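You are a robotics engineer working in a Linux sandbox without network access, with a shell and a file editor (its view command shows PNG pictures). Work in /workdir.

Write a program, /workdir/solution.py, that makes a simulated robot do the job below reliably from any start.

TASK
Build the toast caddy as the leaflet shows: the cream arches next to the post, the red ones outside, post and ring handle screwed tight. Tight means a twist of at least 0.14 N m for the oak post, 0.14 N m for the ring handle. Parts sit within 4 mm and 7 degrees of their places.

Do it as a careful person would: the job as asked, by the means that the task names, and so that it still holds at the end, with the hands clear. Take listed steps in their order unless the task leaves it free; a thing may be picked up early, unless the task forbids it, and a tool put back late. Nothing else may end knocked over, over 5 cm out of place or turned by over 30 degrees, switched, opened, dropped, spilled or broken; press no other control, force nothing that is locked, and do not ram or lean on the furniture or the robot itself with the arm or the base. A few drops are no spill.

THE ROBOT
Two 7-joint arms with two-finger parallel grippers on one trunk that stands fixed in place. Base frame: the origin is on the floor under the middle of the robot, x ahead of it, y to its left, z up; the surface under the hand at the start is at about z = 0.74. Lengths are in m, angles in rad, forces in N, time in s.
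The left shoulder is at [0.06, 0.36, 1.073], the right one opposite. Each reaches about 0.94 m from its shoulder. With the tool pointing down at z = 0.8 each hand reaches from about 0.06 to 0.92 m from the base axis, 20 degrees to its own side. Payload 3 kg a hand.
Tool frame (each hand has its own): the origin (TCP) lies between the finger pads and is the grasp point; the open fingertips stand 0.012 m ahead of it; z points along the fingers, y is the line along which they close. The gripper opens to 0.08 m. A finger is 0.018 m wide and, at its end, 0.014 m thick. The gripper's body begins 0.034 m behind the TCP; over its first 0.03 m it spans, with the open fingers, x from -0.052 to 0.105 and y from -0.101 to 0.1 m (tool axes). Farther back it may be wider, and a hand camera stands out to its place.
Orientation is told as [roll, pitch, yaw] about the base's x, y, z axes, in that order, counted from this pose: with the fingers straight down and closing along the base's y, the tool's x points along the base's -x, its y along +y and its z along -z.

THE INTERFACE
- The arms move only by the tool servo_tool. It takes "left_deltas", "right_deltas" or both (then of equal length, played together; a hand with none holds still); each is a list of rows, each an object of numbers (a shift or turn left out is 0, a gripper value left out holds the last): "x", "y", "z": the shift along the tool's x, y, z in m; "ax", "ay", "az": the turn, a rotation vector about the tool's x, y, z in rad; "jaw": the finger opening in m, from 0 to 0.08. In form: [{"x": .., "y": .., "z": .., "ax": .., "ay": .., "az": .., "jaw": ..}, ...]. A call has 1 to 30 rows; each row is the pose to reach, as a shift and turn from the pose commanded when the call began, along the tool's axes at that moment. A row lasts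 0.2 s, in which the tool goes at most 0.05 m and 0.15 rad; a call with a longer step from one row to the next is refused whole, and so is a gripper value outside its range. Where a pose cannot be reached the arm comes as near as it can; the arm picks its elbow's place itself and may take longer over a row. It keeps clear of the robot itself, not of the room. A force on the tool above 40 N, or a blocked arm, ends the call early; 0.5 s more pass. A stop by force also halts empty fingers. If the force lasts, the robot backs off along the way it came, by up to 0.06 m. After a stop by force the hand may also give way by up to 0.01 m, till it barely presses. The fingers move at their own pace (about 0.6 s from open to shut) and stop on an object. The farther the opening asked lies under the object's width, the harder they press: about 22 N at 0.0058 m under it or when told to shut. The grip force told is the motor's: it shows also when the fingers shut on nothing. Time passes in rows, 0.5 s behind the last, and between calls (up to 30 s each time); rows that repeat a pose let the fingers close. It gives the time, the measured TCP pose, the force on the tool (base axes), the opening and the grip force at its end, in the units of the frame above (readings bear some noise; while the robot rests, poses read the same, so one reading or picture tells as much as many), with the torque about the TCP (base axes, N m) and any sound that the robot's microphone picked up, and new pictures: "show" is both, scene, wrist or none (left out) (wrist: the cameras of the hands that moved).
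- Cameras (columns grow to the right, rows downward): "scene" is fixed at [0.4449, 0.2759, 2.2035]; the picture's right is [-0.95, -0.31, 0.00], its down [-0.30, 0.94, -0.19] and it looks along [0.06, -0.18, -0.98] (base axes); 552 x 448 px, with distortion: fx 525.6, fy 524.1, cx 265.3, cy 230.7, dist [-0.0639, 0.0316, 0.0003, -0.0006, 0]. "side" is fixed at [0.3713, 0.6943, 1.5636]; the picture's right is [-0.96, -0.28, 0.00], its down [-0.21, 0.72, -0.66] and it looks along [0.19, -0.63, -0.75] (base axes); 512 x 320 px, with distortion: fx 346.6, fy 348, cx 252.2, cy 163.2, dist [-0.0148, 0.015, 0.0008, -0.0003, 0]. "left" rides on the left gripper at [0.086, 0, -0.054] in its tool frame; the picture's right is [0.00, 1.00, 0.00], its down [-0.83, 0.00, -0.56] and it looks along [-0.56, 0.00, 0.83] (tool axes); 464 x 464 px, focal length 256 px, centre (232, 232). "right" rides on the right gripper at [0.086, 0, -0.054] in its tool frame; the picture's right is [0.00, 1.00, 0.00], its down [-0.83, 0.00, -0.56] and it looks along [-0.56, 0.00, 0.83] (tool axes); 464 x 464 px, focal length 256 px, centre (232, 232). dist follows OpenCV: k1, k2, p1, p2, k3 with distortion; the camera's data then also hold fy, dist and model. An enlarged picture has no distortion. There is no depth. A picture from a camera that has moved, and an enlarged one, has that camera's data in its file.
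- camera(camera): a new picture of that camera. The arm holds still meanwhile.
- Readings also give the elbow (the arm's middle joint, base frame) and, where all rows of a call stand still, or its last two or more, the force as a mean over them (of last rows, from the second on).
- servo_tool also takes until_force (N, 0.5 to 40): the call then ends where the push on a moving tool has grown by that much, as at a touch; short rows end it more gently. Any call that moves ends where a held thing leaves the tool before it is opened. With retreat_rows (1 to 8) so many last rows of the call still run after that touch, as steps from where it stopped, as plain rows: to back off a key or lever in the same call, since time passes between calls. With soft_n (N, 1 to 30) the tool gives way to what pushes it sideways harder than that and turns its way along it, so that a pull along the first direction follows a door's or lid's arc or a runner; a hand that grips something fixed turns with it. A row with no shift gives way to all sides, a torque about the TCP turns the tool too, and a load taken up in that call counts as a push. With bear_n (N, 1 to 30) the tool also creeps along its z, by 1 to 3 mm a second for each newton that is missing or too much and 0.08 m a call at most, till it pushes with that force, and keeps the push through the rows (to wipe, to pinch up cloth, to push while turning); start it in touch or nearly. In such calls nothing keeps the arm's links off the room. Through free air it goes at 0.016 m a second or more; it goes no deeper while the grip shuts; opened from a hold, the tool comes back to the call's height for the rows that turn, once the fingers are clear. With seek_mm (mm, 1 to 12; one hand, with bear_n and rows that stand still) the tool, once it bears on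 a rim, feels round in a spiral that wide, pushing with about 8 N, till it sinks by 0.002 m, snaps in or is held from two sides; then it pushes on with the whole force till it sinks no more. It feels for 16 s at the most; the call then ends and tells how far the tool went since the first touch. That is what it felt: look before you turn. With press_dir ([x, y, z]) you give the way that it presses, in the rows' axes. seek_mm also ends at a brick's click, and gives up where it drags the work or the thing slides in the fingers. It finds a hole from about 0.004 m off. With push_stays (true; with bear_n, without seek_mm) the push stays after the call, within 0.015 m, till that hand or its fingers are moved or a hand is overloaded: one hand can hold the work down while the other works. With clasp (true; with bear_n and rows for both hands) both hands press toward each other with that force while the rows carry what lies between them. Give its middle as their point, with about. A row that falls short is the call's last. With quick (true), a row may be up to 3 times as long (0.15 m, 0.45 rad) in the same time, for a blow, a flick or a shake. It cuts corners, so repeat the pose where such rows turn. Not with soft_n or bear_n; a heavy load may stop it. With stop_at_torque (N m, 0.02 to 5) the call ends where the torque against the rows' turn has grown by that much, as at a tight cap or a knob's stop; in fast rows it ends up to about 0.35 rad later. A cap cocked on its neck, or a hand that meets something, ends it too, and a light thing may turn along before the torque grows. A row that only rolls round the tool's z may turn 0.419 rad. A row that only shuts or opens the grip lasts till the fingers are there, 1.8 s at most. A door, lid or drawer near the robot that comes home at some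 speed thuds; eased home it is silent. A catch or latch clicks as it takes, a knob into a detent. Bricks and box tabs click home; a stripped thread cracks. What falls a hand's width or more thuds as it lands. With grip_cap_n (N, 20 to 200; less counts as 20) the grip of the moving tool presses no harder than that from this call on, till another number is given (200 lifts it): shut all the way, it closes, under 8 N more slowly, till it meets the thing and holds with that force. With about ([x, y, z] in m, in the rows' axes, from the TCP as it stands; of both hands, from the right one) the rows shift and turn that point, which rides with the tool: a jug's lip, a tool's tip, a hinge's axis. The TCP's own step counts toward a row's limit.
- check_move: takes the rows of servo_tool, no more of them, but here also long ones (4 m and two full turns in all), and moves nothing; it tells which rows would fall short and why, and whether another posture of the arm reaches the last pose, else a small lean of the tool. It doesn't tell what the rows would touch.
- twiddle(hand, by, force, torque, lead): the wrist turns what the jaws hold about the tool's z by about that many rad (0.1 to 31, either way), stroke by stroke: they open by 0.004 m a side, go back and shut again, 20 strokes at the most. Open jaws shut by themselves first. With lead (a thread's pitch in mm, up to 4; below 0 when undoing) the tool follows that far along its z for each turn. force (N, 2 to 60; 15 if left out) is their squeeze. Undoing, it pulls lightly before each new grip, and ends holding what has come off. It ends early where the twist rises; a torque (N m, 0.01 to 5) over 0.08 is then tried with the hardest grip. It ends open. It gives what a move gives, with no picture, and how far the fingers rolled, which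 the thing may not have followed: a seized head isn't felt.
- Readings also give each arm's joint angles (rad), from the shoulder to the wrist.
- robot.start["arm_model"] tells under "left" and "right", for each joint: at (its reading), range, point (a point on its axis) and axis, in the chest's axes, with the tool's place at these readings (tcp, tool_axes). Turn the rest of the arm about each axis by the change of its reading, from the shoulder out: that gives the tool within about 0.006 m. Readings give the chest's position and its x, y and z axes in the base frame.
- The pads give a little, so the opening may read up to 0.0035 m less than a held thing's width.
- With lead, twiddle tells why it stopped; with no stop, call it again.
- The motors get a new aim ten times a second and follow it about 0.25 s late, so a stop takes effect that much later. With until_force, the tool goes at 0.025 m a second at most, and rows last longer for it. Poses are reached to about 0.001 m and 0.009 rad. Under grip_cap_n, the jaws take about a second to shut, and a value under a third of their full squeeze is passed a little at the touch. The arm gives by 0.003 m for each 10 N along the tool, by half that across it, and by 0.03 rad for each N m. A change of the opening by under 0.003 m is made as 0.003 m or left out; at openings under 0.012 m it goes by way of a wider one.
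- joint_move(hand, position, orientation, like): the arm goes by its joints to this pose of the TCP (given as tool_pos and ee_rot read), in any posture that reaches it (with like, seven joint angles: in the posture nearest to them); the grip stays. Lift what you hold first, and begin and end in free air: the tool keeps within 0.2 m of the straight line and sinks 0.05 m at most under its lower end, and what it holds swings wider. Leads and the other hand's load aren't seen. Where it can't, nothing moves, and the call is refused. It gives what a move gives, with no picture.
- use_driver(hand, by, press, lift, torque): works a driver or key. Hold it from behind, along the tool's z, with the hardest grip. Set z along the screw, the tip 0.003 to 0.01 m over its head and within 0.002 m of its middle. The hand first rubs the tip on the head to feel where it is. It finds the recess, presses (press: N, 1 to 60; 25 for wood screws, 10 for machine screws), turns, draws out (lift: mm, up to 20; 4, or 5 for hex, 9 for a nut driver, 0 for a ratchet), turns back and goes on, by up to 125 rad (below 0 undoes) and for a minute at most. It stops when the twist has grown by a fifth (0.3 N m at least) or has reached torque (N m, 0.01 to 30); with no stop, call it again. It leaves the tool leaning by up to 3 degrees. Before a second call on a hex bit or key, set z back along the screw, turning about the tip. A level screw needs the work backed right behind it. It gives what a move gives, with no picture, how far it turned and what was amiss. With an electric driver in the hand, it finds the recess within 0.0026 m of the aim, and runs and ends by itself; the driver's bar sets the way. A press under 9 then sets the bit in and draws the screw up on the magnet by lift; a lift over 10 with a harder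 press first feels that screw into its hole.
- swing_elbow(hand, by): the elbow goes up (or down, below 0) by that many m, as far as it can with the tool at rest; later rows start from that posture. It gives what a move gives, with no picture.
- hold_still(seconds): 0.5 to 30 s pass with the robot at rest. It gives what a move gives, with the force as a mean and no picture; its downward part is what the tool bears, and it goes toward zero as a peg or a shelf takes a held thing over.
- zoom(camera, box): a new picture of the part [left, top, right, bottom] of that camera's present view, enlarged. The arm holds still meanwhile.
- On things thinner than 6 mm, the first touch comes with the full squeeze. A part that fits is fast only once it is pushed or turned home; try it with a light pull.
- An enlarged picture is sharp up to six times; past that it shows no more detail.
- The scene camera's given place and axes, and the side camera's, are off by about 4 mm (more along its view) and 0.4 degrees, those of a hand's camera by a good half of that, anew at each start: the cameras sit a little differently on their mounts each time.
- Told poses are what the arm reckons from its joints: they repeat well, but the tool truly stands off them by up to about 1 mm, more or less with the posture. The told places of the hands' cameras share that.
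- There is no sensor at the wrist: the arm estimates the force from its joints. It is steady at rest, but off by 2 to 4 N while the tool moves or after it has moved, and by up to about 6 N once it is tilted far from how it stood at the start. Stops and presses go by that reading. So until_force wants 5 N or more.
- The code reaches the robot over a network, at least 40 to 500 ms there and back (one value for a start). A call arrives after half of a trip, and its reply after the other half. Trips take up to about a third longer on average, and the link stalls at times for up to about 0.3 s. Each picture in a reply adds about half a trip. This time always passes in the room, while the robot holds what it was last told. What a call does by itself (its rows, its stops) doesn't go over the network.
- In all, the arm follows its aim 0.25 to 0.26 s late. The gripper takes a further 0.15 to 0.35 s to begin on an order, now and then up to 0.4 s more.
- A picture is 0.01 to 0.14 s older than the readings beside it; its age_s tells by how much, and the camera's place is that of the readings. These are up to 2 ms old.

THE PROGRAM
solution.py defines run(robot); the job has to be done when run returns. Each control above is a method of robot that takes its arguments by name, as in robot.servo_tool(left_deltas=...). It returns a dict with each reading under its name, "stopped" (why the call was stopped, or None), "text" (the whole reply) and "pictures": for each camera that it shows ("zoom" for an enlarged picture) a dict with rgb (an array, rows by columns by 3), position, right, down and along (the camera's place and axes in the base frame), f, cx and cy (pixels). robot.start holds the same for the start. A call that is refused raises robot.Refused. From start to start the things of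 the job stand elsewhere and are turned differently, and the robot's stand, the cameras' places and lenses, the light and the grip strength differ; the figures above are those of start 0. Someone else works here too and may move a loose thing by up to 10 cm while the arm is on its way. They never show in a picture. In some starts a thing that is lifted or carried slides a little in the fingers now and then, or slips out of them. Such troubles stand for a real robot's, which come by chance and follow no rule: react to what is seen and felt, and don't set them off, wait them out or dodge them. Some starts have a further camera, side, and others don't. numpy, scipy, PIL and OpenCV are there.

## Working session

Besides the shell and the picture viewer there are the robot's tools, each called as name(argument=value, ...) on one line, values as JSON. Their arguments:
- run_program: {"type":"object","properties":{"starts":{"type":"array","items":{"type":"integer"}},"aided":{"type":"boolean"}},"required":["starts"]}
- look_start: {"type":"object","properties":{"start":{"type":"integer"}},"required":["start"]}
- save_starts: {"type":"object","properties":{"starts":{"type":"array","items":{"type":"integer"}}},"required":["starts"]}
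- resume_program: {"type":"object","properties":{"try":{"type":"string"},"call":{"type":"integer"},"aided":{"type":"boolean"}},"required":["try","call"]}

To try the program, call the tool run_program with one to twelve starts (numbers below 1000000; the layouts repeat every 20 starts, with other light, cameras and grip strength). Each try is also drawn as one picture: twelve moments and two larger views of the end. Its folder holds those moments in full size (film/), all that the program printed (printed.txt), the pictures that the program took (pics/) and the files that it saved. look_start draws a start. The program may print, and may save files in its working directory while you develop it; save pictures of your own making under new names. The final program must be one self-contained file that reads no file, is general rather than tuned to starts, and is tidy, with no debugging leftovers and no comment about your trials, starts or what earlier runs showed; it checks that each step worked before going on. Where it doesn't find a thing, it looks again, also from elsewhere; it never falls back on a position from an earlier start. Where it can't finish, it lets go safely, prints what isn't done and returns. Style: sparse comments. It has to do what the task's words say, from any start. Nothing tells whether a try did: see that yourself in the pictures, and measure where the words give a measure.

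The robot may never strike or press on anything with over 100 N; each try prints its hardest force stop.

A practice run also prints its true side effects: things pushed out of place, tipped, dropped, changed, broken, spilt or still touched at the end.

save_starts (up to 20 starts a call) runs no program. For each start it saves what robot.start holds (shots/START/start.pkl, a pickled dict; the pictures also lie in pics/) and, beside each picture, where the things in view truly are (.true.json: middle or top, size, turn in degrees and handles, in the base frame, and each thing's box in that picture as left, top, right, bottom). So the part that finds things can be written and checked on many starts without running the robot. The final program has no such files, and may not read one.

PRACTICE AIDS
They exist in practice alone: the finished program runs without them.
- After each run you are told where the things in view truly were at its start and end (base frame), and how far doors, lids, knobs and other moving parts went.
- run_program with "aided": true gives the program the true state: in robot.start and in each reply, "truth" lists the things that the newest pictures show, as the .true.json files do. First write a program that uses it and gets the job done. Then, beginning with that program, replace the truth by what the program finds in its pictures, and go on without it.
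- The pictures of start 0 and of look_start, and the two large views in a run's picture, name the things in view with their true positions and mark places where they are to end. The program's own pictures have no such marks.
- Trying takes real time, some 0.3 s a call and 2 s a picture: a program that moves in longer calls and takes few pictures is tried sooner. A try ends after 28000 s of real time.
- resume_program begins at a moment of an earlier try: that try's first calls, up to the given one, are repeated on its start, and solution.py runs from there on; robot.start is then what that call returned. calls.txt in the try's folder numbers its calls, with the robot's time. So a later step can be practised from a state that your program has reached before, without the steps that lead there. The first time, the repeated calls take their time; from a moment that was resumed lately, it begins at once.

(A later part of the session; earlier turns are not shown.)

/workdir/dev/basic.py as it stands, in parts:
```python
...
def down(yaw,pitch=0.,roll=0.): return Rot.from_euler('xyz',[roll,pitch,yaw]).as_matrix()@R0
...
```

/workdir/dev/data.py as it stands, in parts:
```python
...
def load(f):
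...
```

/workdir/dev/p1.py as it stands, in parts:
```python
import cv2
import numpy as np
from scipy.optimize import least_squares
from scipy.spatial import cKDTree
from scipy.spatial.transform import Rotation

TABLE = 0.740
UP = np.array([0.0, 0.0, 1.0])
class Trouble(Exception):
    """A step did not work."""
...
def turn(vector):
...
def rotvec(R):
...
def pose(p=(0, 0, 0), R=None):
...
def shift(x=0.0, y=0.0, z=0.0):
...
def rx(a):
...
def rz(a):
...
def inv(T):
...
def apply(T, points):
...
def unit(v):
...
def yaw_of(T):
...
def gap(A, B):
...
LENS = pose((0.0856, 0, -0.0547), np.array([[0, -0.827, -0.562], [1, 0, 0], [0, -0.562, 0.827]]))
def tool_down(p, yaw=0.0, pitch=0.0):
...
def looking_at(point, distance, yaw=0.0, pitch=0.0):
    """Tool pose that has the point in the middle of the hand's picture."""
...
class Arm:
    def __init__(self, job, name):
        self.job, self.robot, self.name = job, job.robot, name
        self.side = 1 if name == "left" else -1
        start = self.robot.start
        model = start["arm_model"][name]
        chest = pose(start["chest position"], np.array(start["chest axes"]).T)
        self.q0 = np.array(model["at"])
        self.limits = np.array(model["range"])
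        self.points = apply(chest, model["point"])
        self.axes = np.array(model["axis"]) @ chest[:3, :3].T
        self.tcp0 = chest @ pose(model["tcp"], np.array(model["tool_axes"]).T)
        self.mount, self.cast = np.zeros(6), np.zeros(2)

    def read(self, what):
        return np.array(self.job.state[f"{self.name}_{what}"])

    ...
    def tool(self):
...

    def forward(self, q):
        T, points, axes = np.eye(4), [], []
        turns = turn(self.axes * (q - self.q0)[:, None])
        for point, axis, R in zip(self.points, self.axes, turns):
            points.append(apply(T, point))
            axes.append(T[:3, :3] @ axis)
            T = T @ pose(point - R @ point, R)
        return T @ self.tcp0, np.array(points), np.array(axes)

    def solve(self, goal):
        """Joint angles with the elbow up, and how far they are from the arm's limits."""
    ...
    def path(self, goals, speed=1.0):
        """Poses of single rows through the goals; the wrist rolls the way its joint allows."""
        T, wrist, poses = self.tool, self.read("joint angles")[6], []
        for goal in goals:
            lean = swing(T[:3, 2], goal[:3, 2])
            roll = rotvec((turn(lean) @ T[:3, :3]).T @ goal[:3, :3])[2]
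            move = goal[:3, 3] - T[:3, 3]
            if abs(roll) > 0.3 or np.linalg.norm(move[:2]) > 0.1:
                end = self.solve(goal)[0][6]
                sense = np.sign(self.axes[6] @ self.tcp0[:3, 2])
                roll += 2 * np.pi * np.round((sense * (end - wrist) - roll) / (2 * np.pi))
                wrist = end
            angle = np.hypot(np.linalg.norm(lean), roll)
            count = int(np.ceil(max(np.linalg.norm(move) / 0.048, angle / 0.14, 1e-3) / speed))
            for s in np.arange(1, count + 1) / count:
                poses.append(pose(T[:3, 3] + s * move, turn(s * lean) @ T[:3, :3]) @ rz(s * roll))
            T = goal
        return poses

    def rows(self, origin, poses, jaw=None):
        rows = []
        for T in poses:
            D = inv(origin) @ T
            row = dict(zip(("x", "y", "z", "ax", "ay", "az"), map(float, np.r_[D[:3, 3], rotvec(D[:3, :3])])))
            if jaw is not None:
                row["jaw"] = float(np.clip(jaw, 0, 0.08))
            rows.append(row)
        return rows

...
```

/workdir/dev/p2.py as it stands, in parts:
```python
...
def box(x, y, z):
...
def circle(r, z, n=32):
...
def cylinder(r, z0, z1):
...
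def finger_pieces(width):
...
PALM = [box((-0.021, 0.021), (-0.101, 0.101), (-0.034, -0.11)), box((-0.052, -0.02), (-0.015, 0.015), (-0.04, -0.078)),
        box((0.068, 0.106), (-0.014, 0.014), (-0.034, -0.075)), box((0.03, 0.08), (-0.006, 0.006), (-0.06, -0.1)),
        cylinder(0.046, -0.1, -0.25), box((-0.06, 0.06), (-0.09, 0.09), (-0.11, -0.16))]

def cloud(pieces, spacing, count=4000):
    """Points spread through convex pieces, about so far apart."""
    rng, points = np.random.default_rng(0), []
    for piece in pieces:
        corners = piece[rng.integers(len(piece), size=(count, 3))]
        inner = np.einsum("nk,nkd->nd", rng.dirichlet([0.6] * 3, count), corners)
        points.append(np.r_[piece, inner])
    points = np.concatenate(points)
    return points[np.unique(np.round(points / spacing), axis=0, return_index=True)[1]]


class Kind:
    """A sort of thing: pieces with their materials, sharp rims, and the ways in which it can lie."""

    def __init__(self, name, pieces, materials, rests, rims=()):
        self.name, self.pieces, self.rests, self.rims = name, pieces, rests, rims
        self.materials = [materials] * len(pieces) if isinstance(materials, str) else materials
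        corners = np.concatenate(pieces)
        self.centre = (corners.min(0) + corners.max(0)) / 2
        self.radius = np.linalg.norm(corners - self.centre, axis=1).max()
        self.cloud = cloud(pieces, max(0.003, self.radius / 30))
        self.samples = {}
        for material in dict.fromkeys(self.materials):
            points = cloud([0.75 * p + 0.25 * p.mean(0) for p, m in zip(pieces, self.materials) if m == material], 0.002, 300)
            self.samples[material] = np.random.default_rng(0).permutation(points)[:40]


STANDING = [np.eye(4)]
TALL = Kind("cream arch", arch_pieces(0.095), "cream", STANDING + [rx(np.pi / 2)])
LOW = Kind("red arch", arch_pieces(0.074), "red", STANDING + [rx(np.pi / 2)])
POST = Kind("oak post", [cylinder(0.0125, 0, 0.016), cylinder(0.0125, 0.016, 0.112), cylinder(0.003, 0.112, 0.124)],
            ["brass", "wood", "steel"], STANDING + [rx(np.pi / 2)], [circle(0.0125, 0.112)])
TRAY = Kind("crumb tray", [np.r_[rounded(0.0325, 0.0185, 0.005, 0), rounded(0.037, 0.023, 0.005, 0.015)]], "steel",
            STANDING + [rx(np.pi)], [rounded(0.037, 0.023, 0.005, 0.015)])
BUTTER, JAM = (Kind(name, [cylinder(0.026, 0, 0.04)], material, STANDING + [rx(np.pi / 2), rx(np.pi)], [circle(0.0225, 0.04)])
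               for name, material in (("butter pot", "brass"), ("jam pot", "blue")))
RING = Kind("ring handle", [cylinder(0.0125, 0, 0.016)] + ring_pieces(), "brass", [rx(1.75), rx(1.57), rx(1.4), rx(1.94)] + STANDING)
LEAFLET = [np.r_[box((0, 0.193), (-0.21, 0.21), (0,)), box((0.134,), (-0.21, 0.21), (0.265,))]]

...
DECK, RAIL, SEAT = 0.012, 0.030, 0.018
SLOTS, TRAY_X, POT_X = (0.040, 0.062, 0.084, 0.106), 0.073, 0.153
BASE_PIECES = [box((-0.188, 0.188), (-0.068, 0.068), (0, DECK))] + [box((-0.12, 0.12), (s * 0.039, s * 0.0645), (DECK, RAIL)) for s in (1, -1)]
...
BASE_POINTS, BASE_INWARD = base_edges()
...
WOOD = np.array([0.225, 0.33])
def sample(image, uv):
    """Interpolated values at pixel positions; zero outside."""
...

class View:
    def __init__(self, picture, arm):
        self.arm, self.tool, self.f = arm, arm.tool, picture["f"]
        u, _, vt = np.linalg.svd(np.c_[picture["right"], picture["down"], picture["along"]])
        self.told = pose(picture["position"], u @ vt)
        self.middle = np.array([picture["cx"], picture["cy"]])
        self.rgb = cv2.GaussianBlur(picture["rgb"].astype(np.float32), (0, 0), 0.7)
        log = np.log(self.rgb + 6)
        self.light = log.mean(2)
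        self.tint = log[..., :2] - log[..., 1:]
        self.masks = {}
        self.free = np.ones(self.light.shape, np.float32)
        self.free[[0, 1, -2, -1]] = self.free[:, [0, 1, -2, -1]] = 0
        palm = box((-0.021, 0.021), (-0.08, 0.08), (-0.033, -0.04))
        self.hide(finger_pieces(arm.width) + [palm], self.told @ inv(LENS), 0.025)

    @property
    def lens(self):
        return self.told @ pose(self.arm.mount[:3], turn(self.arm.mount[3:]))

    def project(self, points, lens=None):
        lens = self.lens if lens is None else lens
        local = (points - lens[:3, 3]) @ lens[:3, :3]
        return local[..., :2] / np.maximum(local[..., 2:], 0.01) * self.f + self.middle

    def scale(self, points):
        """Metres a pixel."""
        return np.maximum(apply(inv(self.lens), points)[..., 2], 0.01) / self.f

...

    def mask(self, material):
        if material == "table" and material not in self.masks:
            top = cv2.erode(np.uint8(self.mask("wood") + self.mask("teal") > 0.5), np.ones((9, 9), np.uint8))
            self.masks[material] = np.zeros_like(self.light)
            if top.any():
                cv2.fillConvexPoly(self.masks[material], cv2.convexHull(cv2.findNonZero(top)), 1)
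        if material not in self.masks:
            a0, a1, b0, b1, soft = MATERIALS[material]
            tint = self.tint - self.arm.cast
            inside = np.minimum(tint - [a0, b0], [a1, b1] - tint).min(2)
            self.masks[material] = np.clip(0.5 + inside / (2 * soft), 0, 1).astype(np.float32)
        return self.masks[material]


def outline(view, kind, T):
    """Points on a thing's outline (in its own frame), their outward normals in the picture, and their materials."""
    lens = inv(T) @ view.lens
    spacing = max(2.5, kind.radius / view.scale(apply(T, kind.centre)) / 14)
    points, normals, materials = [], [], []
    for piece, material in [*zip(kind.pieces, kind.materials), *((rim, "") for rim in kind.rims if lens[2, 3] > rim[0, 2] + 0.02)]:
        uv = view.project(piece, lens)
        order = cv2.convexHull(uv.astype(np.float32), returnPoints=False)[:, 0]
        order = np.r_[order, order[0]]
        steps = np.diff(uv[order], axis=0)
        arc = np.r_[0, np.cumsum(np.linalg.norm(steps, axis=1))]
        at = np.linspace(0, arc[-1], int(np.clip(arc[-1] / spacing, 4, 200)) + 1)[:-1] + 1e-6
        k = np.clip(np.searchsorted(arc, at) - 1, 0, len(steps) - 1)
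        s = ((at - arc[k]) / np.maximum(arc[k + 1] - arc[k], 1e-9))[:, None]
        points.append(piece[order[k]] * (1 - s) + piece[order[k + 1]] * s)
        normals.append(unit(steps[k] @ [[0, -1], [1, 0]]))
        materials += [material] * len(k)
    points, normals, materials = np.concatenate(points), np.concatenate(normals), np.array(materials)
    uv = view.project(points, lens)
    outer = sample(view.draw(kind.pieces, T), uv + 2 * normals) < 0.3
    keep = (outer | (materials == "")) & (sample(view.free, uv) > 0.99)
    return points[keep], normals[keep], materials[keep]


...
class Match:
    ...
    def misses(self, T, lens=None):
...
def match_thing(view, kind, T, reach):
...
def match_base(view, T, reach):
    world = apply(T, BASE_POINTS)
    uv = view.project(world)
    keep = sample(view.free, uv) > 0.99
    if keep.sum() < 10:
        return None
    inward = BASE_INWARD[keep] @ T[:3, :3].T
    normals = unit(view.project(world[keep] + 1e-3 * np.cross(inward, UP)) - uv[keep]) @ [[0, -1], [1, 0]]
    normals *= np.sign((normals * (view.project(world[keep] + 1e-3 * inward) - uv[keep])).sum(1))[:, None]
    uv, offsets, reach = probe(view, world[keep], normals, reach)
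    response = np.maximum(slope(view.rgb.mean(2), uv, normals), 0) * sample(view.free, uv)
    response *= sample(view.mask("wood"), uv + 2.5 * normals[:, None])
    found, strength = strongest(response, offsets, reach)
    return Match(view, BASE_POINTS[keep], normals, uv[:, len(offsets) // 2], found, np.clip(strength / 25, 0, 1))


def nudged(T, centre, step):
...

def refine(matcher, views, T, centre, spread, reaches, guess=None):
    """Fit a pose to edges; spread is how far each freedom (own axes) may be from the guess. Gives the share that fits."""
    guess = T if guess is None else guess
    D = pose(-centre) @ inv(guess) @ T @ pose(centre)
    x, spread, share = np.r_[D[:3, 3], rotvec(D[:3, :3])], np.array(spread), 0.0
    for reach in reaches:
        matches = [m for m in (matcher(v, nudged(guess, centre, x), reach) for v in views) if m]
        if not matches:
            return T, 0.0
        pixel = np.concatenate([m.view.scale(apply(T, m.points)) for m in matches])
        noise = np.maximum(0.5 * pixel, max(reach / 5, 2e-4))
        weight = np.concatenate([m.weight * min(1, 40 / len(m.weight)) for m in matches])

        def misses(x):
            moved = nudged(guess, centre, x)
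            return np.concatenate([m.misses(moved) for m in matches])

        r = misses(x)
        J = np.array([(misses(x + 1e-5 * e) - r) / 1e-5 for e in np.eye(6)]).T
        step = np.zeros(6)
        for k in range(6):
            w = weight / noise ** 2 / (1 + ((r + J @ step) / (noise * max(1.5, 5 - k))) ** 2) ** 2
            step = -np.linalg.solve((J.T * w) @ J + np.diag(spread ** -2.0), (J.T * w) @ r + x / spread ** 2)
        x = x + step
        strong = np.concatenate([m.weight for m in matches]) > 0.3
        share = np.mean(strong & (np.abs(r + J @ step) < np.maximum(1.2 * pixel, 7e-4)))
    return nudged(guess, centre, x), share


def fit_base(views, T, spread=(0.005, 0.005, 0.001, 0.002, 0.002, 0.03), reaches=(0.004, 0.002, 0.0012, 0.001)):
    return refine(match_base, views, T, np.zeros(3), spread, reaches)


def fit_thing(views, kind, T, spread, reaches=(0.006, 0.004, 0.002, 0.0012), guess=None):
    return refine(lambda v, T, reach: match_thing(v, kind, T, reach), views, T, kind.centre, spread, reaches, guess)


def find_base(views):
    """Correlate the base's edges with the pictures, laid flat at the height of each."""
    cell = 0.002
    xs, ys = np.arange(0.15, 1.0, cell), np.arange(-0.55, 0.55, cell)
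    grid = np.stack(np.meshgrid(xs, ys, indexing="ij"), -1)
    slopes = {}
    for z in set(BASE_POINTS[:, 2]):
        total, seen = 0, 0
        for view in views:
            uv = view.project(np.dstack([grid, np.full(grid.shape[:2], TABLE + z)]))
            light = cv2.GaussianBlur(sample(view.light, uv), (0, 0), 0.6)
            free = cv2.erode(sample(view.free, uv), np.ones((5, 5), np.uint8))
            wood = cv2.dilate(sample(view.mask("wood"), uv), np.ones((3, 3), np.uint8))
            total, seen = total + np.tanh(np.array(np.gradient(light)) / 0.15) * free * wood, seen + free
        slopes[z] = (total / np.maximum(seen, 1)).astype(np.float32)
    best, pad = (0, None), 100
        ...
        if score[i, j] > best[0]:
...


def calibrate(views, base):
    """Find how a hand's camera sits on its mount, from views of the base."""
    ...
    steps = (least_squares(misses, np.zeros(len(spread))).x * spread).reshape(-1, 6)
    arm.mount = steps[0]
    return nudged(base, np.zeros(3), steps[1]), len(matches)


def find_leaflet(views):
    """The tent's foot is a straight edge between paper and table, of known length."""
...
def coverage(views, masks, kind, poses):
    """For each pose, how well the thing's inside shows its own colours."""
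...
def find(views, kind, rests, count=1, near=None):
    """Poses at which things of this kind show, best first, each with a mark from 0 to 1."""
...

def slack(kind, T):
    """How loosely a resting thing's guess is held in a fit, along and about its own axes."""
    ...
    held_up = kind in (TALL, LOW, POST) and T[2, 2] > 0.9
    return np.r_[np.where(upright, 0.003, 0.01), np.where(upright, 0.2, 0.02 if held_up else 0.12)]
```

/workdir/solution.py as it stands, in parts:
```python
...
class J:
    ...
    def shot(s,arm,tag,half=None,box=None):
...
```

```bash
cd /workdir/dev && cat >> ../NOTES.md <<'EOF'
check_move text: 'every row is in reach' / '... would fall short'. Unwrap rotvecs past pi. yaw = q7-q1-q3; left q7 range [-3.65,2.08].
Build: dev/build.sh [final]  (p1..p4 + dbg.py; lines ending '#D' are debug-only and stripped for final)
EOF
python - <<'EOF'
s=open('p1.py').read()
def rep(a,b):
    global s
    assert a in s,a
    s=s.replace(a,b)
rep('import cv2\n','''"""Builds the toast caddy: post, crumb trays, cream arches, red arches, pots, ring handle."""
from collections import namedtuple

import cv2
''')
rep('from scipy.spatial import cKDTree\n','')
rep('''        self.mount, self.cast = np.zeros(6), np.zeros(2)
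''','''        self.mount, self.cast = np.zeros(6), np.zeros(2)
        self.home = tool_down((0.42, 0.42 * self.side, 1.08))
        self.load = self.grip = self.grasp = None
''')
rep('''    def forward(self, q):''','''    @property
    def joints(self):
        return self.read("joint angles")

    def forward(self, q):''')
rep('self.tool, self.read("joint angles")[6], []','self.tool, self.joints[6], []')
i=s.index('    def rows(self')
s=s[:i]+'''    def spheres(self, T, q):
        """Centres and radii of spheres that enclose the hand and the arm."""
        links = self.forward(q)[1]
        hand = [(0, y, -0.07) for y in (-0.07, 0, 0.07)] + [(0, -0.03, -0.01), (0, 0.03, -0.01), (0.08, 0, -0.06)]
        centres = np.r_[np.linspace(links[1], links[3], 4), np.linspace(links[3], links[5], 7),
                        np.linspace(links[5], apply(T, [0, 0, -0.14]), 3), apply(T, hand)]
        return centres, np.r_[[0.07] * 14, [0.045] * 3, [0.03] * 3]

    def rows(self, origin, poses, jaw=None):
        rows, last = [], np.zeros(3)
        for T in poses:
            D = inv(origin) @ T
            r = rotvec(D[:3, :3])
            last = min(r, r - 2 * np.pi * unit(r), key=lambda v: np.linalg.norm(v - last))
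            rows.append(dict(zip(("x", "y", "z", "ax", "ay", "az"), map(float, np.r_[D[:3, 3], last]))))
            if jaw is not None:
                rows[-1]["jaw"] = float(np.clip(jaw, 0, 0.08))
        return rows

    def reaches(self, *goals):
        poses = self.path(goals)
        rows = self.rows(self.tool, poses[::-(len(poses) // 12 + 1)][::-1])
        try:
            return "short" not in self.robot.check_move(**{self.name + "_deltas": rows})["text"]
        except self.robot.Refused:
            return False

    def play(self, poses, jaw=None, **options):
        """Runs the rows; false if they were stopped early."""
        origin, stopped = self.tool, None
        for k in range(0, len(poses), 30):
            rows = self.rows(origin, poses[k:k + 30], jaw)
            stopped = self.job.call("servo_tool", **{self.name + "_deltas": rows}, **options)["stopped"]
            origin = poses[k:k + 30][-1]
            if stopped:
                break
        if self.load and self.width < min(0.5 * self.grasp.width + 0.01, self.grasp.width - 0.002):
            name, self.load.T, self.load = self.load.kind.name, self.tool @ self.grip, None
            raise Trouble(f"the {name} slipped out of the fingers")
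        return not stopped

    def go(self, *goals, jaw=None, speed=1.0, **options):
        return self.play(self.path(goals, speed), jaw, **options)

    def jaw(self, width):
        self.play([self.tool], width)
        return self.width


'''
open('p1.py','w').write(s)

s=open('p2.py').read()
rep('''    def __init__(self, name, pieces, materials, rests, rims=()):
        self.name, self.pieces, self.rests, self.rims = name, pieces, rests, rims
''','''    def __init__(self, name, pieces, materials, rests, rims=(), spins=2, sure=0.3):
        self.name, self.pieces, self.rests, self.rims, self.sure = name, pieces, rests, rims, sure
        self.spins = [rz(2 * np.pi * k / spins) for k in range(spins)]
''')
rep('[circle(0.0125, 0.112)])','[circle(0.0125, 0.112)], 16, 0.11)')
rep('''BUTTER, JAM = (Kind(name, [cylinder(0.026, 0, 0.04)], material, STANDING + [rx(np.pi / 2), rx(np.pi)], [circle(0.0225, 0.04)])
               for name, material in (("butter pot", "brass"), ("jam pot", "blue")))
''','''BUTTER, JAM = (Kind(name, [cylinder(0.026, 0, 0.04)], material, STANDING + [rx(np.pi / 2), rx(np.pi)],
                    [circle(0.0225, 0.04)], 16) for name, material in (("butter pot", "brass"), ("jam pot", "blue")))
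BUTTER.samples["brass"] = np.r_[circle(0.0235, 0.018, 20), circle(0.0235, 0.034, 20)]
''')
rep('[rx(1.75), rx(1.57), rx(1.4), rx(1.94)] + STANDING)','[rx(1.8), rx(1.5)] + STANDING)')
i=s.index('class View:'); k=s.index('    def mask(self, material):')
s=s[:i]+'''class Sight:
    """What a camera at some pose can see."""

    def __init__(self, lens, f=256.0, middle=(232, 232), shape=(464, 464)):
        self.lens, self.f, self.middle = lens, f, np.array(middle)
        self.depth = np.full(shape, 9, np.float32)
        self.free = np.ones(shape, np.float32)
        self.free[[0, 1, -2, -1]] = self.free[:, [0, 1, -2, -1]] = 0

    def project(self, points, lens=None):
        lens = self.lens if lens is None else lens
        local = (points - lens[:3, 3]) @ lens[:3, :3]
        return local[..., :2] / np.maximum(local[..., 2:], 0.01) * self.f + self.middle

    def scale(self, points):
        """Metres a pixel."""
        return np.maximum((points - self.lens[:3, 3]) @ self.lens[:3, 2], 0.01) / self.f

    def ground(self, uv, z):
        rays = np.c_[(uv - self.middle) / self.f, np.ones(len(uv))] @ self.lens[:3, :3].T
        return self.lens[:3, 3] + rays * ((z - self.lens[2, 3]) / np.minimum(rays[:, 2], -0.05))[:, None]

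    def draw(self, pieces):
        """Depth picture of convex pieces, each at the depth of its middle."""
        image = np.full(self.free.shape, 9, np.float32)
        depths = [float((piece.mean(0) - self.lens[:3, 3]) @ self.lens[:3, 2]) for piece in pieces]
        for depth, piece in sorted(zip(depths, pieces), key=lambda item: -item[0]):
            if depth > 0.02:
                hull = cv2.convexHull(np.clip((self.project(piece) - 0.5) * 16, -1e5, 1e5).astype(np.int32))
                cv2.fillConvexPoly(image, hull, depth, shift=4)
        return image

    def grown(self, pieces, margin):
        size = 2 * int(margin * self.f) + 1
        return cv2.erode(self.draw(pieces), np.ones((size, size), np.uint8))

    def hide(self, pieces, margin=0.008):
        self.free = self.free * (self.grown(pieces, margin) > 8)

    def cover(self, pieces, margin=0.005):
        self.depth = np.minimum(self.depth, self.grown(pieces, margin))

    def shows(self, points):
        uv = self.project(points)
        return (sample(self.free, uv) > 0.99) & (self.scale(points) * self.f < sample(self.depth, uv))


class View(Sight):
    def __init__(self, picture, arm):
        u, _, vt = np.linalg.svd(np.c_[picture["right"], picture["down"], picture["along"]])
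        self.arm, self.told = arm, pose(picture["position"], u @ vt)
        super().__init__(nudged(self.told, np.zeros(3), arm.mount), picture["f"],
                         (picture["cx"], picture["cy"]), picture["rgb"].shape[:2])
        self.rgb = cv2.GaussianBlur(picture["rgb"].astype(np.float32), (0, 0), 0.7)
        log = np.log(self.rgb + 6)
        self.light = log.mean(2)
        self.tint = log[..., :2] - log[..., 1:]
        self.masks = {}
        palm = box((-0.021, 0.021), (-0.08, 0.08), (-0.033, -0.04))
        self.hide(moved(finger_pieces(arm.width) + [palm], self.told @ inv(LENS)), 0.025)

'''+s[k:]
rep('''def cloud(pieces,''','''def moved(pieces, T):
    return [apply(T, piece) for piece in pieces]


def cloud(pieces,''')
rep('''    outer = sample(view.draw(kind.pieces, T), uv + 2 * normals) < 0.3
    keep = (outer | (materials == "")) & (sample(view.free, uv) > 0.99)''','''    outer = sample(view.draw(moved(kind.pieces, T)), uv + 2 * normals) > 6
    keep = (outer | (materials == "")) & view.shows(apply(T, points))''')
rep('    keep = sample(view.free, uv) > 0.99\n','    keep = view.shows(world)\n')
rep('''            moved = nudged(guess, centre, x)
            return np.concatenate([m.misses(moved) for m in matches])''','''            trial = nudged(guess, centre, x)
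            return np.concatenate([m.misses(trial) for m in matches])''')
rep('''def refine(matcher, views, T, centre, spread, reaches, guess=None):
    """Fit a pose to edges; spread is how far each freedom (own axes) may be from the guess. Gives the share that fits."""
    guess = T if guess is None else guess
''','''def refine(matcher, views, T, guess, centre, spread, reaches):
    """Fit a pose to edges; spread is how far each freedom (own axes) may be from the guess. Gives the share that fits."""
''')
rep('''    return refine(match_base, views, T, np.zeros(3), spread, reaches)''','''    return refine(match_base, views, T, T, np.zeros(3), spread, reaches)''')
rep('''reaches=(0.006, 0.004, 0.002, 0.0012), guess=None):
    return refine(lambda v, T, reach: match_thing(v, kind, T, reach), views, T, kind.centre, spread, reaches, guess)''','''reaches=(0.006, 0.004, 0.002, 0.0012), guess=None, centre=None):
    return refine(lambda view, T, reach: match_thing(view, kind, T, reach), views, T, T if guess is None else guess,
                  kind.centre if centre is None else centre, spread, reaches)''')
rep('''            uv = view.project(world)
            hit, seen = hit + sample(own[material], uv).mean(1), seen + sample(view.free, uv).mean(1)
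        share = hit / np.maximum(seen, 0.9)''','''            shown = view.shows(world)
            hit, seen = hit + (sample(own[material], view.project(world)) * shown).mean(1), seen + shown.mean(1)
        share = hit / np.maximum(seen, 0.6)''')
rep('''def slack(kind, T):''','''def track(views, kind, guess, spread, centre=None):
    """The pose near a guess at which a thing shows best, with its mark."""
    rng, centre = np.random.default_rng(2), kind.centre if centre is None else centre
    masks = [{m: view.mask(m) for m in kind.samples} for view in views]
    best = np.zeros(6)
    for size in (1.5, 1, 0.6, 0.3):
        steps = np.r_[[best], best + rng.normal(0, size, (300, 6))]
        poses = np.tile(np.eye(4), (len(steps), 1, 1))
        poses[:, :3, :3], poses[:, :3, 3] = turn((steps * spread)[:, 3:]), centre + (steps * spread)[:, :3]
        best = steps[np.argmax(coverage(views, masks, kind, guess @ poses @ pose(-centre)) - 0.004 * (steps ** 2).sum(1))]
    found = []
    for start in (guess, nudged(guess, centre, best * spread)):
        T, share = fit_thing(views, kind, start, spread, (0.005, 0.003, 0.002, 0.001, 0.001), guess, centre)
        found.append((share * coverage(views, masks, kind, T[None])[0], T))
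    return max(found, key=lambda item: item[0])


def slack(kind, T):''')
rep('''    return np.r_[np.where(upright, 0.003, 0.01), np.where(upright, 0.2, 0.02 if held_up else 0.12)]
''','''    spin = 0.05 if held_up else 0.2
    return np.r_[np.where(upright, 0.003, 0.007), np.where(upright, spin, 0.02 if held_up else 0.12)]


''')
rep('''    arm.mount = steps[0]
''','''    arm.mount = steps[0]
    for view in views:
        view.lens = nudged(view.told, np.zeros(3), arm.mount)
''')
s=s.replace('''    for view in views:
        view.lens = nudged(view.told, np.zeros(3), arm.mount)
''','')
open('p2.py','w').write(s)
EOF
cat > p3.py <<'EOF'
# ---------------------------------------------------------------- grasps and clearance

# A grasp is a tool pose in the part's frame. One without a cost only picks up: the other hand must take over.
Grasp = namedtuple("Grasp", "pose width opening cost")
Plan = namedtuple("Plan", "score grasp pick fits")


def grasps(point, along, closing, width, opening, costs=(None, None)):
    """A grasp, both ways round."""
    along, closing = np.array(along, float), np.array(closing, float)
    return [Grasp(pose(point, np.c_[np.cross(c, along), c, along]), width, opening, cost)
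            for c, cost in zip((closing, -closing), costs)]


def leaning(angle):
    return np.array([np.sin(angle), 0, np.cos(angle)])


def arch_grasps(height):
    def rim(angle):
        t = np.arctan2(0.059 * np.sin(angle), 0.047 * np.cos(angle))
        return np.array([0.059 * np.sin(t), 0, height - 0.047 + 0.047 * np.cos(t)])
    found = []
    for lean, cost in ((0, 0.1), (0.3, 0.1), (0.45, 0), (0.6, 0.1)):
        found += grasps(rim(lean) + 0.002 * leaning(lean), -leaning(lean), (0, 1, 0), 0.005, 0.018, (cost, cost + 0.25))
    for angle in (-1.5, -1, 0, 1, 1.5):
        found += grasps(rim(angle) - 0.007 * leaning(angle) + [0, -0.0105, 0], (0, 1, 0), leaning(angle), 0.014, 0.028)
    return found


def pot_grasps():
    found = grasps((0, 0, 0.034), (0, 0, -1), (0, 1, 0), 0.052, 0.07, (0,))
    found += grasps((0, 0, 0.038), (0, 0, -1), (0, 1, 0), 0.052, 0.062, (0.2,))
    found += grasps((0, 0, 0.034), -leaning(0.35), (0, 1, 0), 0.052, 0.066, (0.5, 0.5))
    found += grasps((0, 0, 0.004), (0, 0, 1), (0, 1, 0), 0.052, 0.07, (None,))
    return found + grasps((0.002, 0, 0.009), (1, 0, 0), (0, 1, 0), 0.052, 0.07)


def tray_grasps():
    found = []
    for x, lean, cost in ((0, 0, 0), (0.015, 0, 0.1), (0.015, 0.3, 0.25), (-0.015, 0.3, 0.3)):
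        found += grasps((x, 0, 0.017 + 0.005 * lean), -leaning(lean), (0, 1, 0), 0.046, 0.06, (cost, cost))
    return found + grasps((0.022, 0, 0.002), (0, 0, 1), (0, 1, 0), 0.046, 0.06)


GRASPS = {
    TALL: arch_grasps(0.095), LOW: arch_grasps(0.074), BUTTER: pot_grasps(), JAM: pot_grasps(), TRAY: tray_grasps(),
    POST: grasps((0, 0, 0.102), (0, 0, -1), (0, 1, 0), 0.025, 0.045, (0,))
    + grasps((-0.003, 0, 0.05), (1, 0, 0), (0, 1, 0), 0.025, 0.045),
    RING: grasps((0, 0, 0.04), (0, 0, -1), (1, 0, 0), 0.052, 0.072, (0,))
    + grasps((0, -0.003, 0.007), (0, 1, 0), (1, 0, 0), 0.025, 0.042)}

# How high over its place a part first meets something, and how high at most it may be let go.
ENTRY = {TALL: (0.018, 0.011), LOW: (0.018, 0.011), TRAY: (0.013, 0.002), BUTTER: (0.008, 0.003), JAM: (0.008, 0.003),
         POST: (0.012, 0.006), RING: (0.012, 0.006)}
RACK = [box((s * 0.039, s * 0.065), (-0.025, 0.025), (0, 0.018)) for s in (1, -1)]
CLOUDS = {"base": cloud(BASE_PIECES, 0.005), "rack": cloud(RACK, 0.004), "leaflet": cloud(LEAFLET, 0.012, 30000)}


def hand_pieces(width):
    return finger_pieces(width) + PALM


def distance(points, pieces):
    """From the nearest point to the pieces' bounding boxes; below zero inside."""
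    low, high = np.array([p.min(0) for p in pieces]), np.array([p.max(0) for p in pieces])
    points = points[np.all((points > low.min(0) - 0.03) & (points < high.max(0) + 0.03), axis=1)]
    d = np.maximum(low - points[:, None], points[:, None] - high)
    return np.min(np.linalg.norm(np.maximum(d, 0), axis=2) + np.minimum(d.max(2), 0), initial=0.03)


def clearance(points, T, width):
    """Room round the fingers, and round the rest of the hand."""
    local = apply(inv(T), points)
    fingers = [box((-0.009, 0.009), (s * width / 2, s * (width / 2 + thick)), z) for s in (1, -1)
               for thick, z in ((0.014, (0.012, -0.009)), (0.018, (-0.009, -0.015)), (0.025, (-0.015, -0.036)))]
    tips, body = (apply(T, np.concatenate(pieces))[:, 2].min() - TABLE for pieces in (fingers, PALM))
    return min(distance(local, fingers), tips + 0.004), min(distance(local, PALM), body - 0.012)


def rating(arm, points, poses, width):
    """How good it is to have the hand at these poses; None if they are blocked or out of reach."""
    if poses[0][2, 2] > -0.55:
        return None
    fingers, body = np.min([clearance(points, T, width) for T in poses], axis=0)
    if fingers < -0.003 or body < 0.001:
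        return None
    margin = arm.solve(poses[0])[1]
    if margin < -0.3:
        return None
    return min(fingers, 0.005) * 150 + min(body, 0.016) * 70 + min(margin, 0.4) * 2 - 0.3 * poses[0][2, 2]


def apart(a, b):
    """Room between two sets of spheres."""
    return (np.linalg.norm(a[0][:, None] - b[0], axis=2) - a[1][:, None] - b[1]).min()


def raised(T, z):
    return shift(z=max(0, z - T[2, 3])) @ T


class Part:
    def __init__(self, kind, T):
        self.kind, self.T = kind, T

    @property
    def centre(self):
        return apply(self.T, self.kind.centre)


EOF
cat > p4.py <<'EOF'
# ---------------------------------------------------------------- the job

NEEDED = {TALL: 4, LOW: 4, JAM: 1, BUTTER: 1, TRAY: 2, RING: 1, POST: 1}
POST_PLACE = shift(z=SEAT)


class Job:
    def __init__(self, robot):
        self.robot, self.state = robot, robot.start
        self.arms = [Arm(self, "left"), Arm(self, "right")]
        self.base = self.leaflet = None
        self.loose, self.fitted, self.racks = [], [], []
        self.rng = np.random.default_rng(0)

    def call(self, name, **arguments):
        reply = getattr(self.robot, name)(**arguments)
        if "clock" in reply:
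            self.state = reply
        return reply

    def other(self, arm):
        return self.arms[arm is self.arms[0]]

    # ---- what stands where

    def parts(self, without=None):
        return [p for p in self.loose if p is not without] + [Part(kind, self.base @ place) for kind, place in self.fitted]

    def points(self, without=None):
        clouds = [apply(p.T, p.kind.cloud) for p in self.parts(without)] + [apply(T, CLOUDS["rack"]) for T in self.racks]
        clouds += [apply(T, CLOUDS[name]) for name, T in (("base", self.base), ("leaflet", self.leaflet)) if T is not None]
        return np.concatenate(clouds + [np.zeros((1, 3))])

    def pieces(self, around, without=None):
        return [piece for p in self.parts(without) if np.linalg.norm(p.centre - around) < 0.25 for piece in moved(p.kind.pieces, p.T)]

    # ---- moving

    def route(self, arm, goal):
        """Up, across at the lowest clear height, and down."""
        start, points = arm.tool, self.points(arm.load)
        for height in np.arange(0.84, 1.2, 0.02):
            ends = [raised(start, height), raised(goal, height)]
            poses = [T for T in arm.path(ends, 0.6) if T[2, 3] > height - 1e-4]
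            rooms = [min(clearance(points, T, 0.08)) for T in poses]
            if arm.load:
                rooms += [distance(apply(inv(T @ arm.grip), points), [arm.load.kind.cloud]) for T in poses]
            if min(rooms) > 0.022:
                break
        return [T for T, end in zip(ends, (start, goal)) if T[2, 3] > end[2, 3] + 1e-4] + [goal]

    def travel(self, arm, goal, jaw=None):
        arm.go(*self.route(arm, goal), jaw=jaw)
        off, askew = gap(arm.tool, goal)
        if off > 0.006 or askew > 0.05:
            note("short", arm.name, off, askew, goal[:3, 3], arm.joints, arm.solve(goal), self.state["stopped"])  #D
            raise Trouble(f"the {arm.name} hand did not get where it should")

    def park(self, arm):
        if gap(arm.tool, arm.home)[0] > 0.02:
            arm.go(*self.route(arm, arm.home))

    # ---- looking

    def look(self, arm, around=None, radius=0.0):
        if around is None:
            view = View(self.call("camera", camera=arm.name)["pictures"][arm.name], arm)
        else:
            sight = Sight(arm.tool @ LENS)
            half = int(np.clip(radius / sight.scale(around), 40, 232))
            u, v = (int(c) for c in np.clip(sight.project(around), half, 464 - half))
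            reply = self.call("zoom", camera=arm.name, box=[u - half, v - half, u + half, v + half])
            view = View(reply["pictures"]["zoom"], arm)
        other = self.other(arm)
        view.cover(moved(hand_pieces(other.width), other.tool))
        return view

    def vantage(self, arm, part, T, tool):
        """Bring a hand's camera to see a part at pose T from aside, while a hand works on it from the tool pose."""
        other, centre = self.other(arm), apply(T, part.kind.centre)
        points, theirs = self.points(part), other.spheres(other.tool, other.joints)
        blocking = self.pieces(centre, part) + moved(hand_pieces(other.width), other.tool)
        body, first = apply(T, part.kind.cloud[::7]), unit(centre - (tool @ LENS)[:3, 3])
        options = []
        for yaw in np.linspace(-np.pi, np.pi, 16, endpoint=False):
            for far, pitch in ((0.28, 0.0), (0.33, -0.25), (0.4, -0.1)):
                P = looking_at(centre, far, yaw, pitch)
                q, margin = arm.solve(P)
                room = apart(arm.spheres(P, q), theirs)
                if margin < 0.05 or room < 0.03 or min(clearance(points, P, 0.08)) < 0.025:
                    continue
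                sight = Sight(P @ LENS, 300, (116, 116), (232, 232))
                sight.cover(blocking)
                ray = sight.lens[:3, 2]
                worth = sight.shows(body).mean() * (0.3 + min(abs(ray @ tool[:3, 1]), 0.55))
                worth *= min(np.linalg.norm(np.cross(ray, first)), 0.6) / 0.6
                ease = 0.3 * min(margin, 0.4) + min(room, 0.08) - 0.03 * np.abs(q - arm.joints).max() - 0.5 * far
                options.append((worth + ease + self.rng.normal(0, 0.02), P))
        for _, P in sorted(options, key=lambda item: -item[0])[:6]:
            if arm.reaches(*self.route(arm, P)):
                return arm.go(*self.route(arm, P), jaw=0.08)
        raise Trouble(f"no place from which to see the {part.kind.name}")

    def overview(self, vary):
        views = []
        for arm in self.arms:
            for x, y, pitch in ((0.38, 0.40, 0.05), (0.62, 0.40, 0.3), (0.52, 0.12, 0.3)):
                dx, dy, yaw = vary * self.rng.uniform(-1, 1, 3) * [0.06, 0.08, 0.8]
                arm.go(*self.route(arm, tool_down((x + dx, y * arm.side + dy, 1.08), yaw, pitch)), jaw=0.08)
                views.append(self.look(arm))
            self.park(arm)
        return views

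    def find_base(self, views):
        """Of the two alike ways round, keep the one that was in use."""
        T, share = find_base(views)
        note("find base", share)  #D
        if share < 0.35:
            return False
        self.base = T @ rz(np.pi) if self.base is not None and T[:3, 0] @ self.base[:3, 0] < 0 else T
        return True

    def prepare(self):
        for attempt in range(4):
            views = self.overview(attempt > 0)
            for arm in self.arms:
                wood = np.concatenate([v.tint[v.mask("wood") * v.free > 0.5] for v in views if v.arm is arm])
                arm.cast = np.median(wood, axis=0) - WOOD if len(wood) else arm.cast
            if self.find_base(views[2::3]):
                break
        else:
            raise Trouble("the base was not found")
        self.leaflet = find_leaflet(views)
        for arm in self.arms:
            shots = []
            for yaw, pitch, far in ((0.9, -0.1, 0.29), (0, 0.3, 0.3), (-1.3, 0, 0.28), (-2.6, 0.1, 0.3)):
                arm.go(*self.route(arm, looking_at(self.base[:3, 3], far, yaw * arm.side, pitch)))
                shots.append(self.look(arm, self.base[:3, 3], 0.19))
            self.base, used = calibrate(shots, self.base)
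            note("calibrated", used, arm.mount * 1e3, arm.cast)  #D
            if used < 2:
                raise Trouble(f"the {arm.name} camera does not show the base")
            self.park(arm)
        for view in views:
            view.lens = nudged(view.told, np.zeros(3), view.arm.mount)
        self.take_stock(views)
        self.racks = [p.T for p in self.loose if p.kind in (TALL, LOW) and p.T[2, 2] > 0.9]

    def take_stock(self, views):
        self.loose = []
        for view in views:
            view.hide(moved([cylinder(0.018, DECK, RAIL)], self.base) + self.pieces(self.base[:3, 3]))
            view.hide([] if self.leaflet is None else moved(LEAFLET, self.leaflet))
        for kind, count in NEEDED.items():
            count -= sum(k is kind for k, _ in self.fitted)
            found = find(views, kind, kind.rests, count) if count else []
            note("stock", kind.name, *((round(m, 2), apply(T, kind.centre) * 1e3, round(T[2, 2], 2)) for m, T in found))  #D
            for mark, T in found:
                if mark > 0.8 * kind.sure:
                    self.loose.append(Part(kind, T))
                    for view in views:
                        view.hide(moved(kind.pieces, T), 0.004)

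    def survey(self):
        views = self.overview(True)
        for view in views:
            view.cover(self.pieces(self.base[:3, 3]))
        self.follow_base(views[2::3])
        self.take_stock(views)

    def follow_base(self, views):
        T, share = fit_base(views, self.base, reaches=(0.007, 0.004, 0.002, 0.0012))
        note("base", (T[:3, 3] - self.base[:3, 3]) * 1e3, np.degrees(yaw_of(inv(self.base) @ T)), share)  #D
        if share > 0.5:
            self.base = pose([*T[:2, 3], self.base[2, 3]]) @ rz(yaw_of(T))
        elif not self.find_base(views):
            raise Trouble("the base is out of sight")

    # ---- choosing grasps

    def fittings(self, arm, part, grip, width, place):
        """Rated ways to set the part at its place, best first."""
        points, found = self.points(part), []
        for spin in part.kind.spins:
            T = shift(z=ENTRY[part.kind][1] - 0.002) @ self.base @ place @ spin @ inv(grip)
            score = rating(arm, points, [T, shift(z=0.03) @ T], width + 0.003)
            if score is not None:
                found.append((score, place @ spin))
        return sorted(found, key=lambda item: -item[0])

    def plans(self, arm, part, place):
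        """Ways to pick the part up, best first; those that need no hand-over count for more."""
        points, found = self.points(part), []
        for grasp in GRASPS[part.kind]:
            picks = [(rating(arm, points, [part.T @ G, part.T @ G @ shift(z=-0.04)], grasp.opening), G)
                     for G in (spin @ grasp.pose for spin in part.kind.spins)]
            picks = [(score, G) for score, G in picks if score is not None]
            fits = self.fittings(arm, part, inv(grasp.pose), grasp.width, place) if picks and grasp.cost is not None else []
            for score, G in picks:
                if fits:
                    found.append(Plan(min(score, fits[0][0]) + 0.3 * (score + fits[0][0]) - grasp.cost, grasp, G, True))
                else:
                    found.append(Plan(score - 4, grasp, G, False))
        return sorted(found, key=lambda plan: -plan.score - self.rng.normal(0, 0.02))

    def choose(self, kind, place):
        options = [(plan, arm, part) for part in self.loose if part.kind is kind for arm in self.arms
                   if part.centre[1] * arm.side > -0.15 for plan in self.plans(arm, part, place)[:6]]
        goal = (self.base @ place)[:3, 3]
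        options.sort(key=lambda o: np.linalg.norm(goal - o[1].points[0]) - o[0].score)
        for plan, arm, part in options[:12]:
            self.park(self.other(arm))
            T = part.T @ plan.pick
            if not plan.fits and not self.exchanges(arm, part, inv(plan.pick), plan.grasp.width, place):
                continue
            if arm.reaches(*self.route(arm, T @ shift(z=-0.04)), T):
                note("chose", arm.name, kind.name, part.centre * 1e3, plan.score, plan.fits, T[:3, 2], T[:3, 0])  #D
                return plan, arm, part
        raise Trouble(f"no {kind.name} in sight that can be picked up")

    def exchanges(self, giver, part, grip, width, place):
        """Ways for the other hand to take a held part over: its grasp, and where the giver holds out the part."""
        taker, found = self.other(giver), []
        hand = apply(inv(grip), cloud(hand_pieces(width + 0.012), 0.006, 300))
        for grasp in GRASPS[part.kind]:
            if grasp.cost is None or not self.fittings(taker, part, inv(grasp.pose), grasp.width, place):
                continue
            for G in (spin @ grasp.pose for spin in part.kind.spins):
                room = min(distance(apply(inv(G @ shift(z=-back)), hand), hand_pieces(grasp.opening)) for back in (0, 0.02, 0.04))
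                if room > 0.004:
                    found += [(score + 40 * room - grasp.cost, grasp, G, T) for score, T in self.meetings(giver, grip @ G)]
        return sorted(found, key=lambda item: -item[0])

    def meetings(self, giver, relative):
        """Rated poses for the giver at which the taker can stand at the relative pose."""
        taker, z = self.other(giver), relative[:3, 2]
        between, across = unit(UP + z + [1e-3, 0, 0]), unit(UP - z)
        across = unit(across - between * (across @ between))
        own = pose(R=np.c_[np.cross(across, between), across, between])
        for yaw in (-0.5, 0, 0.5):
            for roll in (-0.25, 0, 0.25):
                T = tool_down((0.45, 0, 1.03), yaw + np.pi * (giver.side > 0)) @ rx(roll) @ inv(own)
                margin = min(giver.solve(T)[1], taker.solve(T @ relative)[1])
                if margin > 0:
                    yield min(margin, 0.5) - 0.2 * (T @ relative)[2, 2], T

    # ---- picking up

    def take(self, arm, part, grasp, G, spread):
        """Find the part from two sides and close the fingers on it."""
        kind = part.kind
        self.vantage(arm, part, part.T, part.T @ G @ shift(z=-0.04))
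        views = []
        for step in range(2):
            views.append(self.look(arm, part.centre, kind.radius + 0.035))
            views[-1].cover(self.pieces(part.centre, part))
            mark, T = track(views, kind, part.T, spread)
            if step:
                mark = min(mark, 1.5 * track(views[1:], kind, T, 0.1 * spread)[0])
            note("see", mark, (apply(T, kind.centre) - part.centre) * 1e3, np.degrees(gap(T, part.T)[1]), shot=(views, kind, T))  #D
            if mark < kind.sure:
                raise Trouble(f"the {kind.name} is not where it was")
            part.T = T @ rz(-yaw_of(inv(part.T) @ T)) if len(kind.spins) > 2 else T
            if not step:
                self.approach(arm, part.T @ G @ shift(z=-0.04), grasp.opening)
        goal = part.T @ G
        arm.go(goal @ shift(z=-0.03), goal, until_force=7)
        if gap(arm.tool, goal)[0] > 0.005:
            arm.go(arm.tool @ shift(z=-0.04), speed=0.4)
            raise Trouble(f"the fingers met something on the way to the {kind.name}")
        width = arm.jaw(0)
        note("grip", width, gap(arm.tool, goal)[0] * 1e3, self.state["stopped"])  #D
        if not -0.0045 < width - grasp.width < 0.002 or width < 0.002:
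            arm.jaw(grasp.opening)
            arm.go(arm.tool @ shift(z=-0.04), speed=0.4)
            raise Trouble(f"the fingers did not close on the {kind.name}")
        grip = inv(G) @ inv(goal) @ goal
        offset = (inv(arm.tool) @ goal)[:3, 3] * [1, 0, 1]
        arm.load, arm.grasp, arm.grip = part, grasp, pose(offset) @ grip

    def approach(self, arm, goal, opening):
        giver = self.other(arm)
        if not giver.load:
            return self.travel(arm, goal, opening)
        arm.go(goal @ shift(z=-0.08), goal, jaw=opening)

    def pick(self, kind, place):
        plan, arm, part = self.choose(kind, place)
        self.take(arm, part, plan.grasp, plan.pick, slack(kind, part.T))
        arm.go(shift(z=0.025) @ arm.tool, speed=0.25)
        return arm

    def hand_over(self, giver, place):
        taker, part = self.other(giver), giver.load
        self.park(taker)
        for _, grasp, G, T in self.exchanges(giver, part, giver.grip, giver.grasp.width, place)[:10]:
            if giver.reaches(*self.route(giver, T)):
                break
        else:
            raise Trouble(f"no way to pass the {part.kind.name} to the other hand")
        self.travel(giver, T)
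        part.T = giver.tool @ giver.grip
        self.take(taker, part, grasp, G, np.r_[[0.004] * 3, [0.08] * 3])
        giver.load = None
        giver.jaw(giver.width + 0.016)
        giver.go(giver.tool @ shift(z=-0.03), speed=0.3)
        giver.go(giver.tool @ shift(z=-0.08))
        self.park(giver)
        return taker

    # ---- fitting

    def sights(self, arm, part, place):
        """Both cameras' views of a place, brought to agree on the base (for the ring: on the post)."""
        goal, ring = self.base @ place, part.kind is RING
        around = apply(goal, [0, 0, 0.02 if ring else 0.03])
        post = self.base @ POST_PLACE
        views = [self.look(a, around, 0.055 if ring else 0.1) for a in (arm, self.other(arm))]
        for view in views:
            clear = view.depth
            view.cover(moved(part.kind.pieces, part.T))
            if ring:
                was, (T, share) = post, fit_thing([view], POST, post, (0.003, 0.003, 0.001, 0.003, 0.003, 0.001))
            else:
                view.cover(self.pieces(around, part))
                was, (T, share) = self.base, fit_base([view], self.base, (0.003, 0.003, 0.001, 0.002, 0.002, 0.01))
            note("   anchor", (T[:3, 3] - was[:3, 3]) * 1e3, share, shot=([view], POST if ring else None, T))  #D
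            if share < 0.3:
                raise Trouble(f"the place for the {part.kind.name} does not show")
            if view.arm is arm:
                self.base, post = T @ inv(was) @ self.base, T
            else:
                view.lens = was @ inv(T) @ view.lens
            view.depth = clear
            view.cover(self.pieces(around, part))
        return views

    def measure(self, arm, place):
        """Find how the part lies in the fingers; it can slide and turn only between the pads."""
        part = arm.load
        part.T = arm.tool @ arm.grip
        views = self.sights(arm, part, place)
        closing = np.abs(arm.grip[1, :3]) > 0.7
        spread = np.r_[np.where(closing, 0.001, 0.004), np.where(closing, 0.07, 0.008)]
        mark, T = track(views, part.kind, part.T, spread, inv(arm.grip)[:3, 3])
        note("held", mark, "slid", *offsets(inv(part.T) @ T), "at", *offsets(inv(self.base @ place) @ T), shot=(views, part.kind, T))  #D
        if mark < 0.7 * part.kind.sure:
            raise Trouble(f"the {part.kind.name} does not show in the fingers")
        part.T, arm.grip = T, inv(arm.tool) @ T

    def insert(self, arm, place):
        part = arm.load
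        entry, enough = ENTRY[part.kind]

        def over(height):
            return self.base @ place @ shift(z=height) @ inv(arm.grip)

        route = self.route(arm, over(entry + 0.015))
        arm.go(*(route[:-1] or route))
        view = self.look(arm)
        view.cover(self.pieces(self.base[:3, 3], part) + moved(part.kind.pieces, arm.tool @ arm.grip))
        self.follow_base([view])
        self.travel(arm, over(entry + 0.015)) if gap(arm.tool, over(entry))[0] > 0.3 else arm.go(over(entry + 0.015), speed=0.6)
        self.vantage(self.other(arm), part, arm.tool @ arm.grip, arm.tool)
        self.measure(arm, place)
        for attempt in range(6):
            arm.go(over(entry + 0.003), speed=0.4)
            self.measure(arm, place)
            aside = shift(*self.rng.normal(0, 0.0003 * attempt, 2))
            points = self.points(part)
            depth = next((h for h in (-0.002, 0.003, 0.006) if clearance(points, over(h), arm.width + 0.003)[0] > 0), enough - 0.003)
            arm.play([aside @ over(entry + 0.002)] * 2 + [aside @ over(h) for h in np.linspace(entry, depth, 9)], until_force=6)
            height = (inv(self.base @ place) @ arm.tool @ arm.grip)[2, 3]
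            note("lowered", depth * 1e3, *offsets(inv(self.base @ place) @ arm.tool @ arm.grip), bool(self.state["stopped"]))  #D
            if height < enough:
                return
            arm.go(shift(z=entry + 0.003 - height) @ arm.tool, speed=0.4)
        raise Trouble(f"the {part.kind.name} does not go in")

    def let_go(self, arm):
        part, width = arm.load, arm.width
        part.T, arm.load = arm.tool @ arm.grip, None
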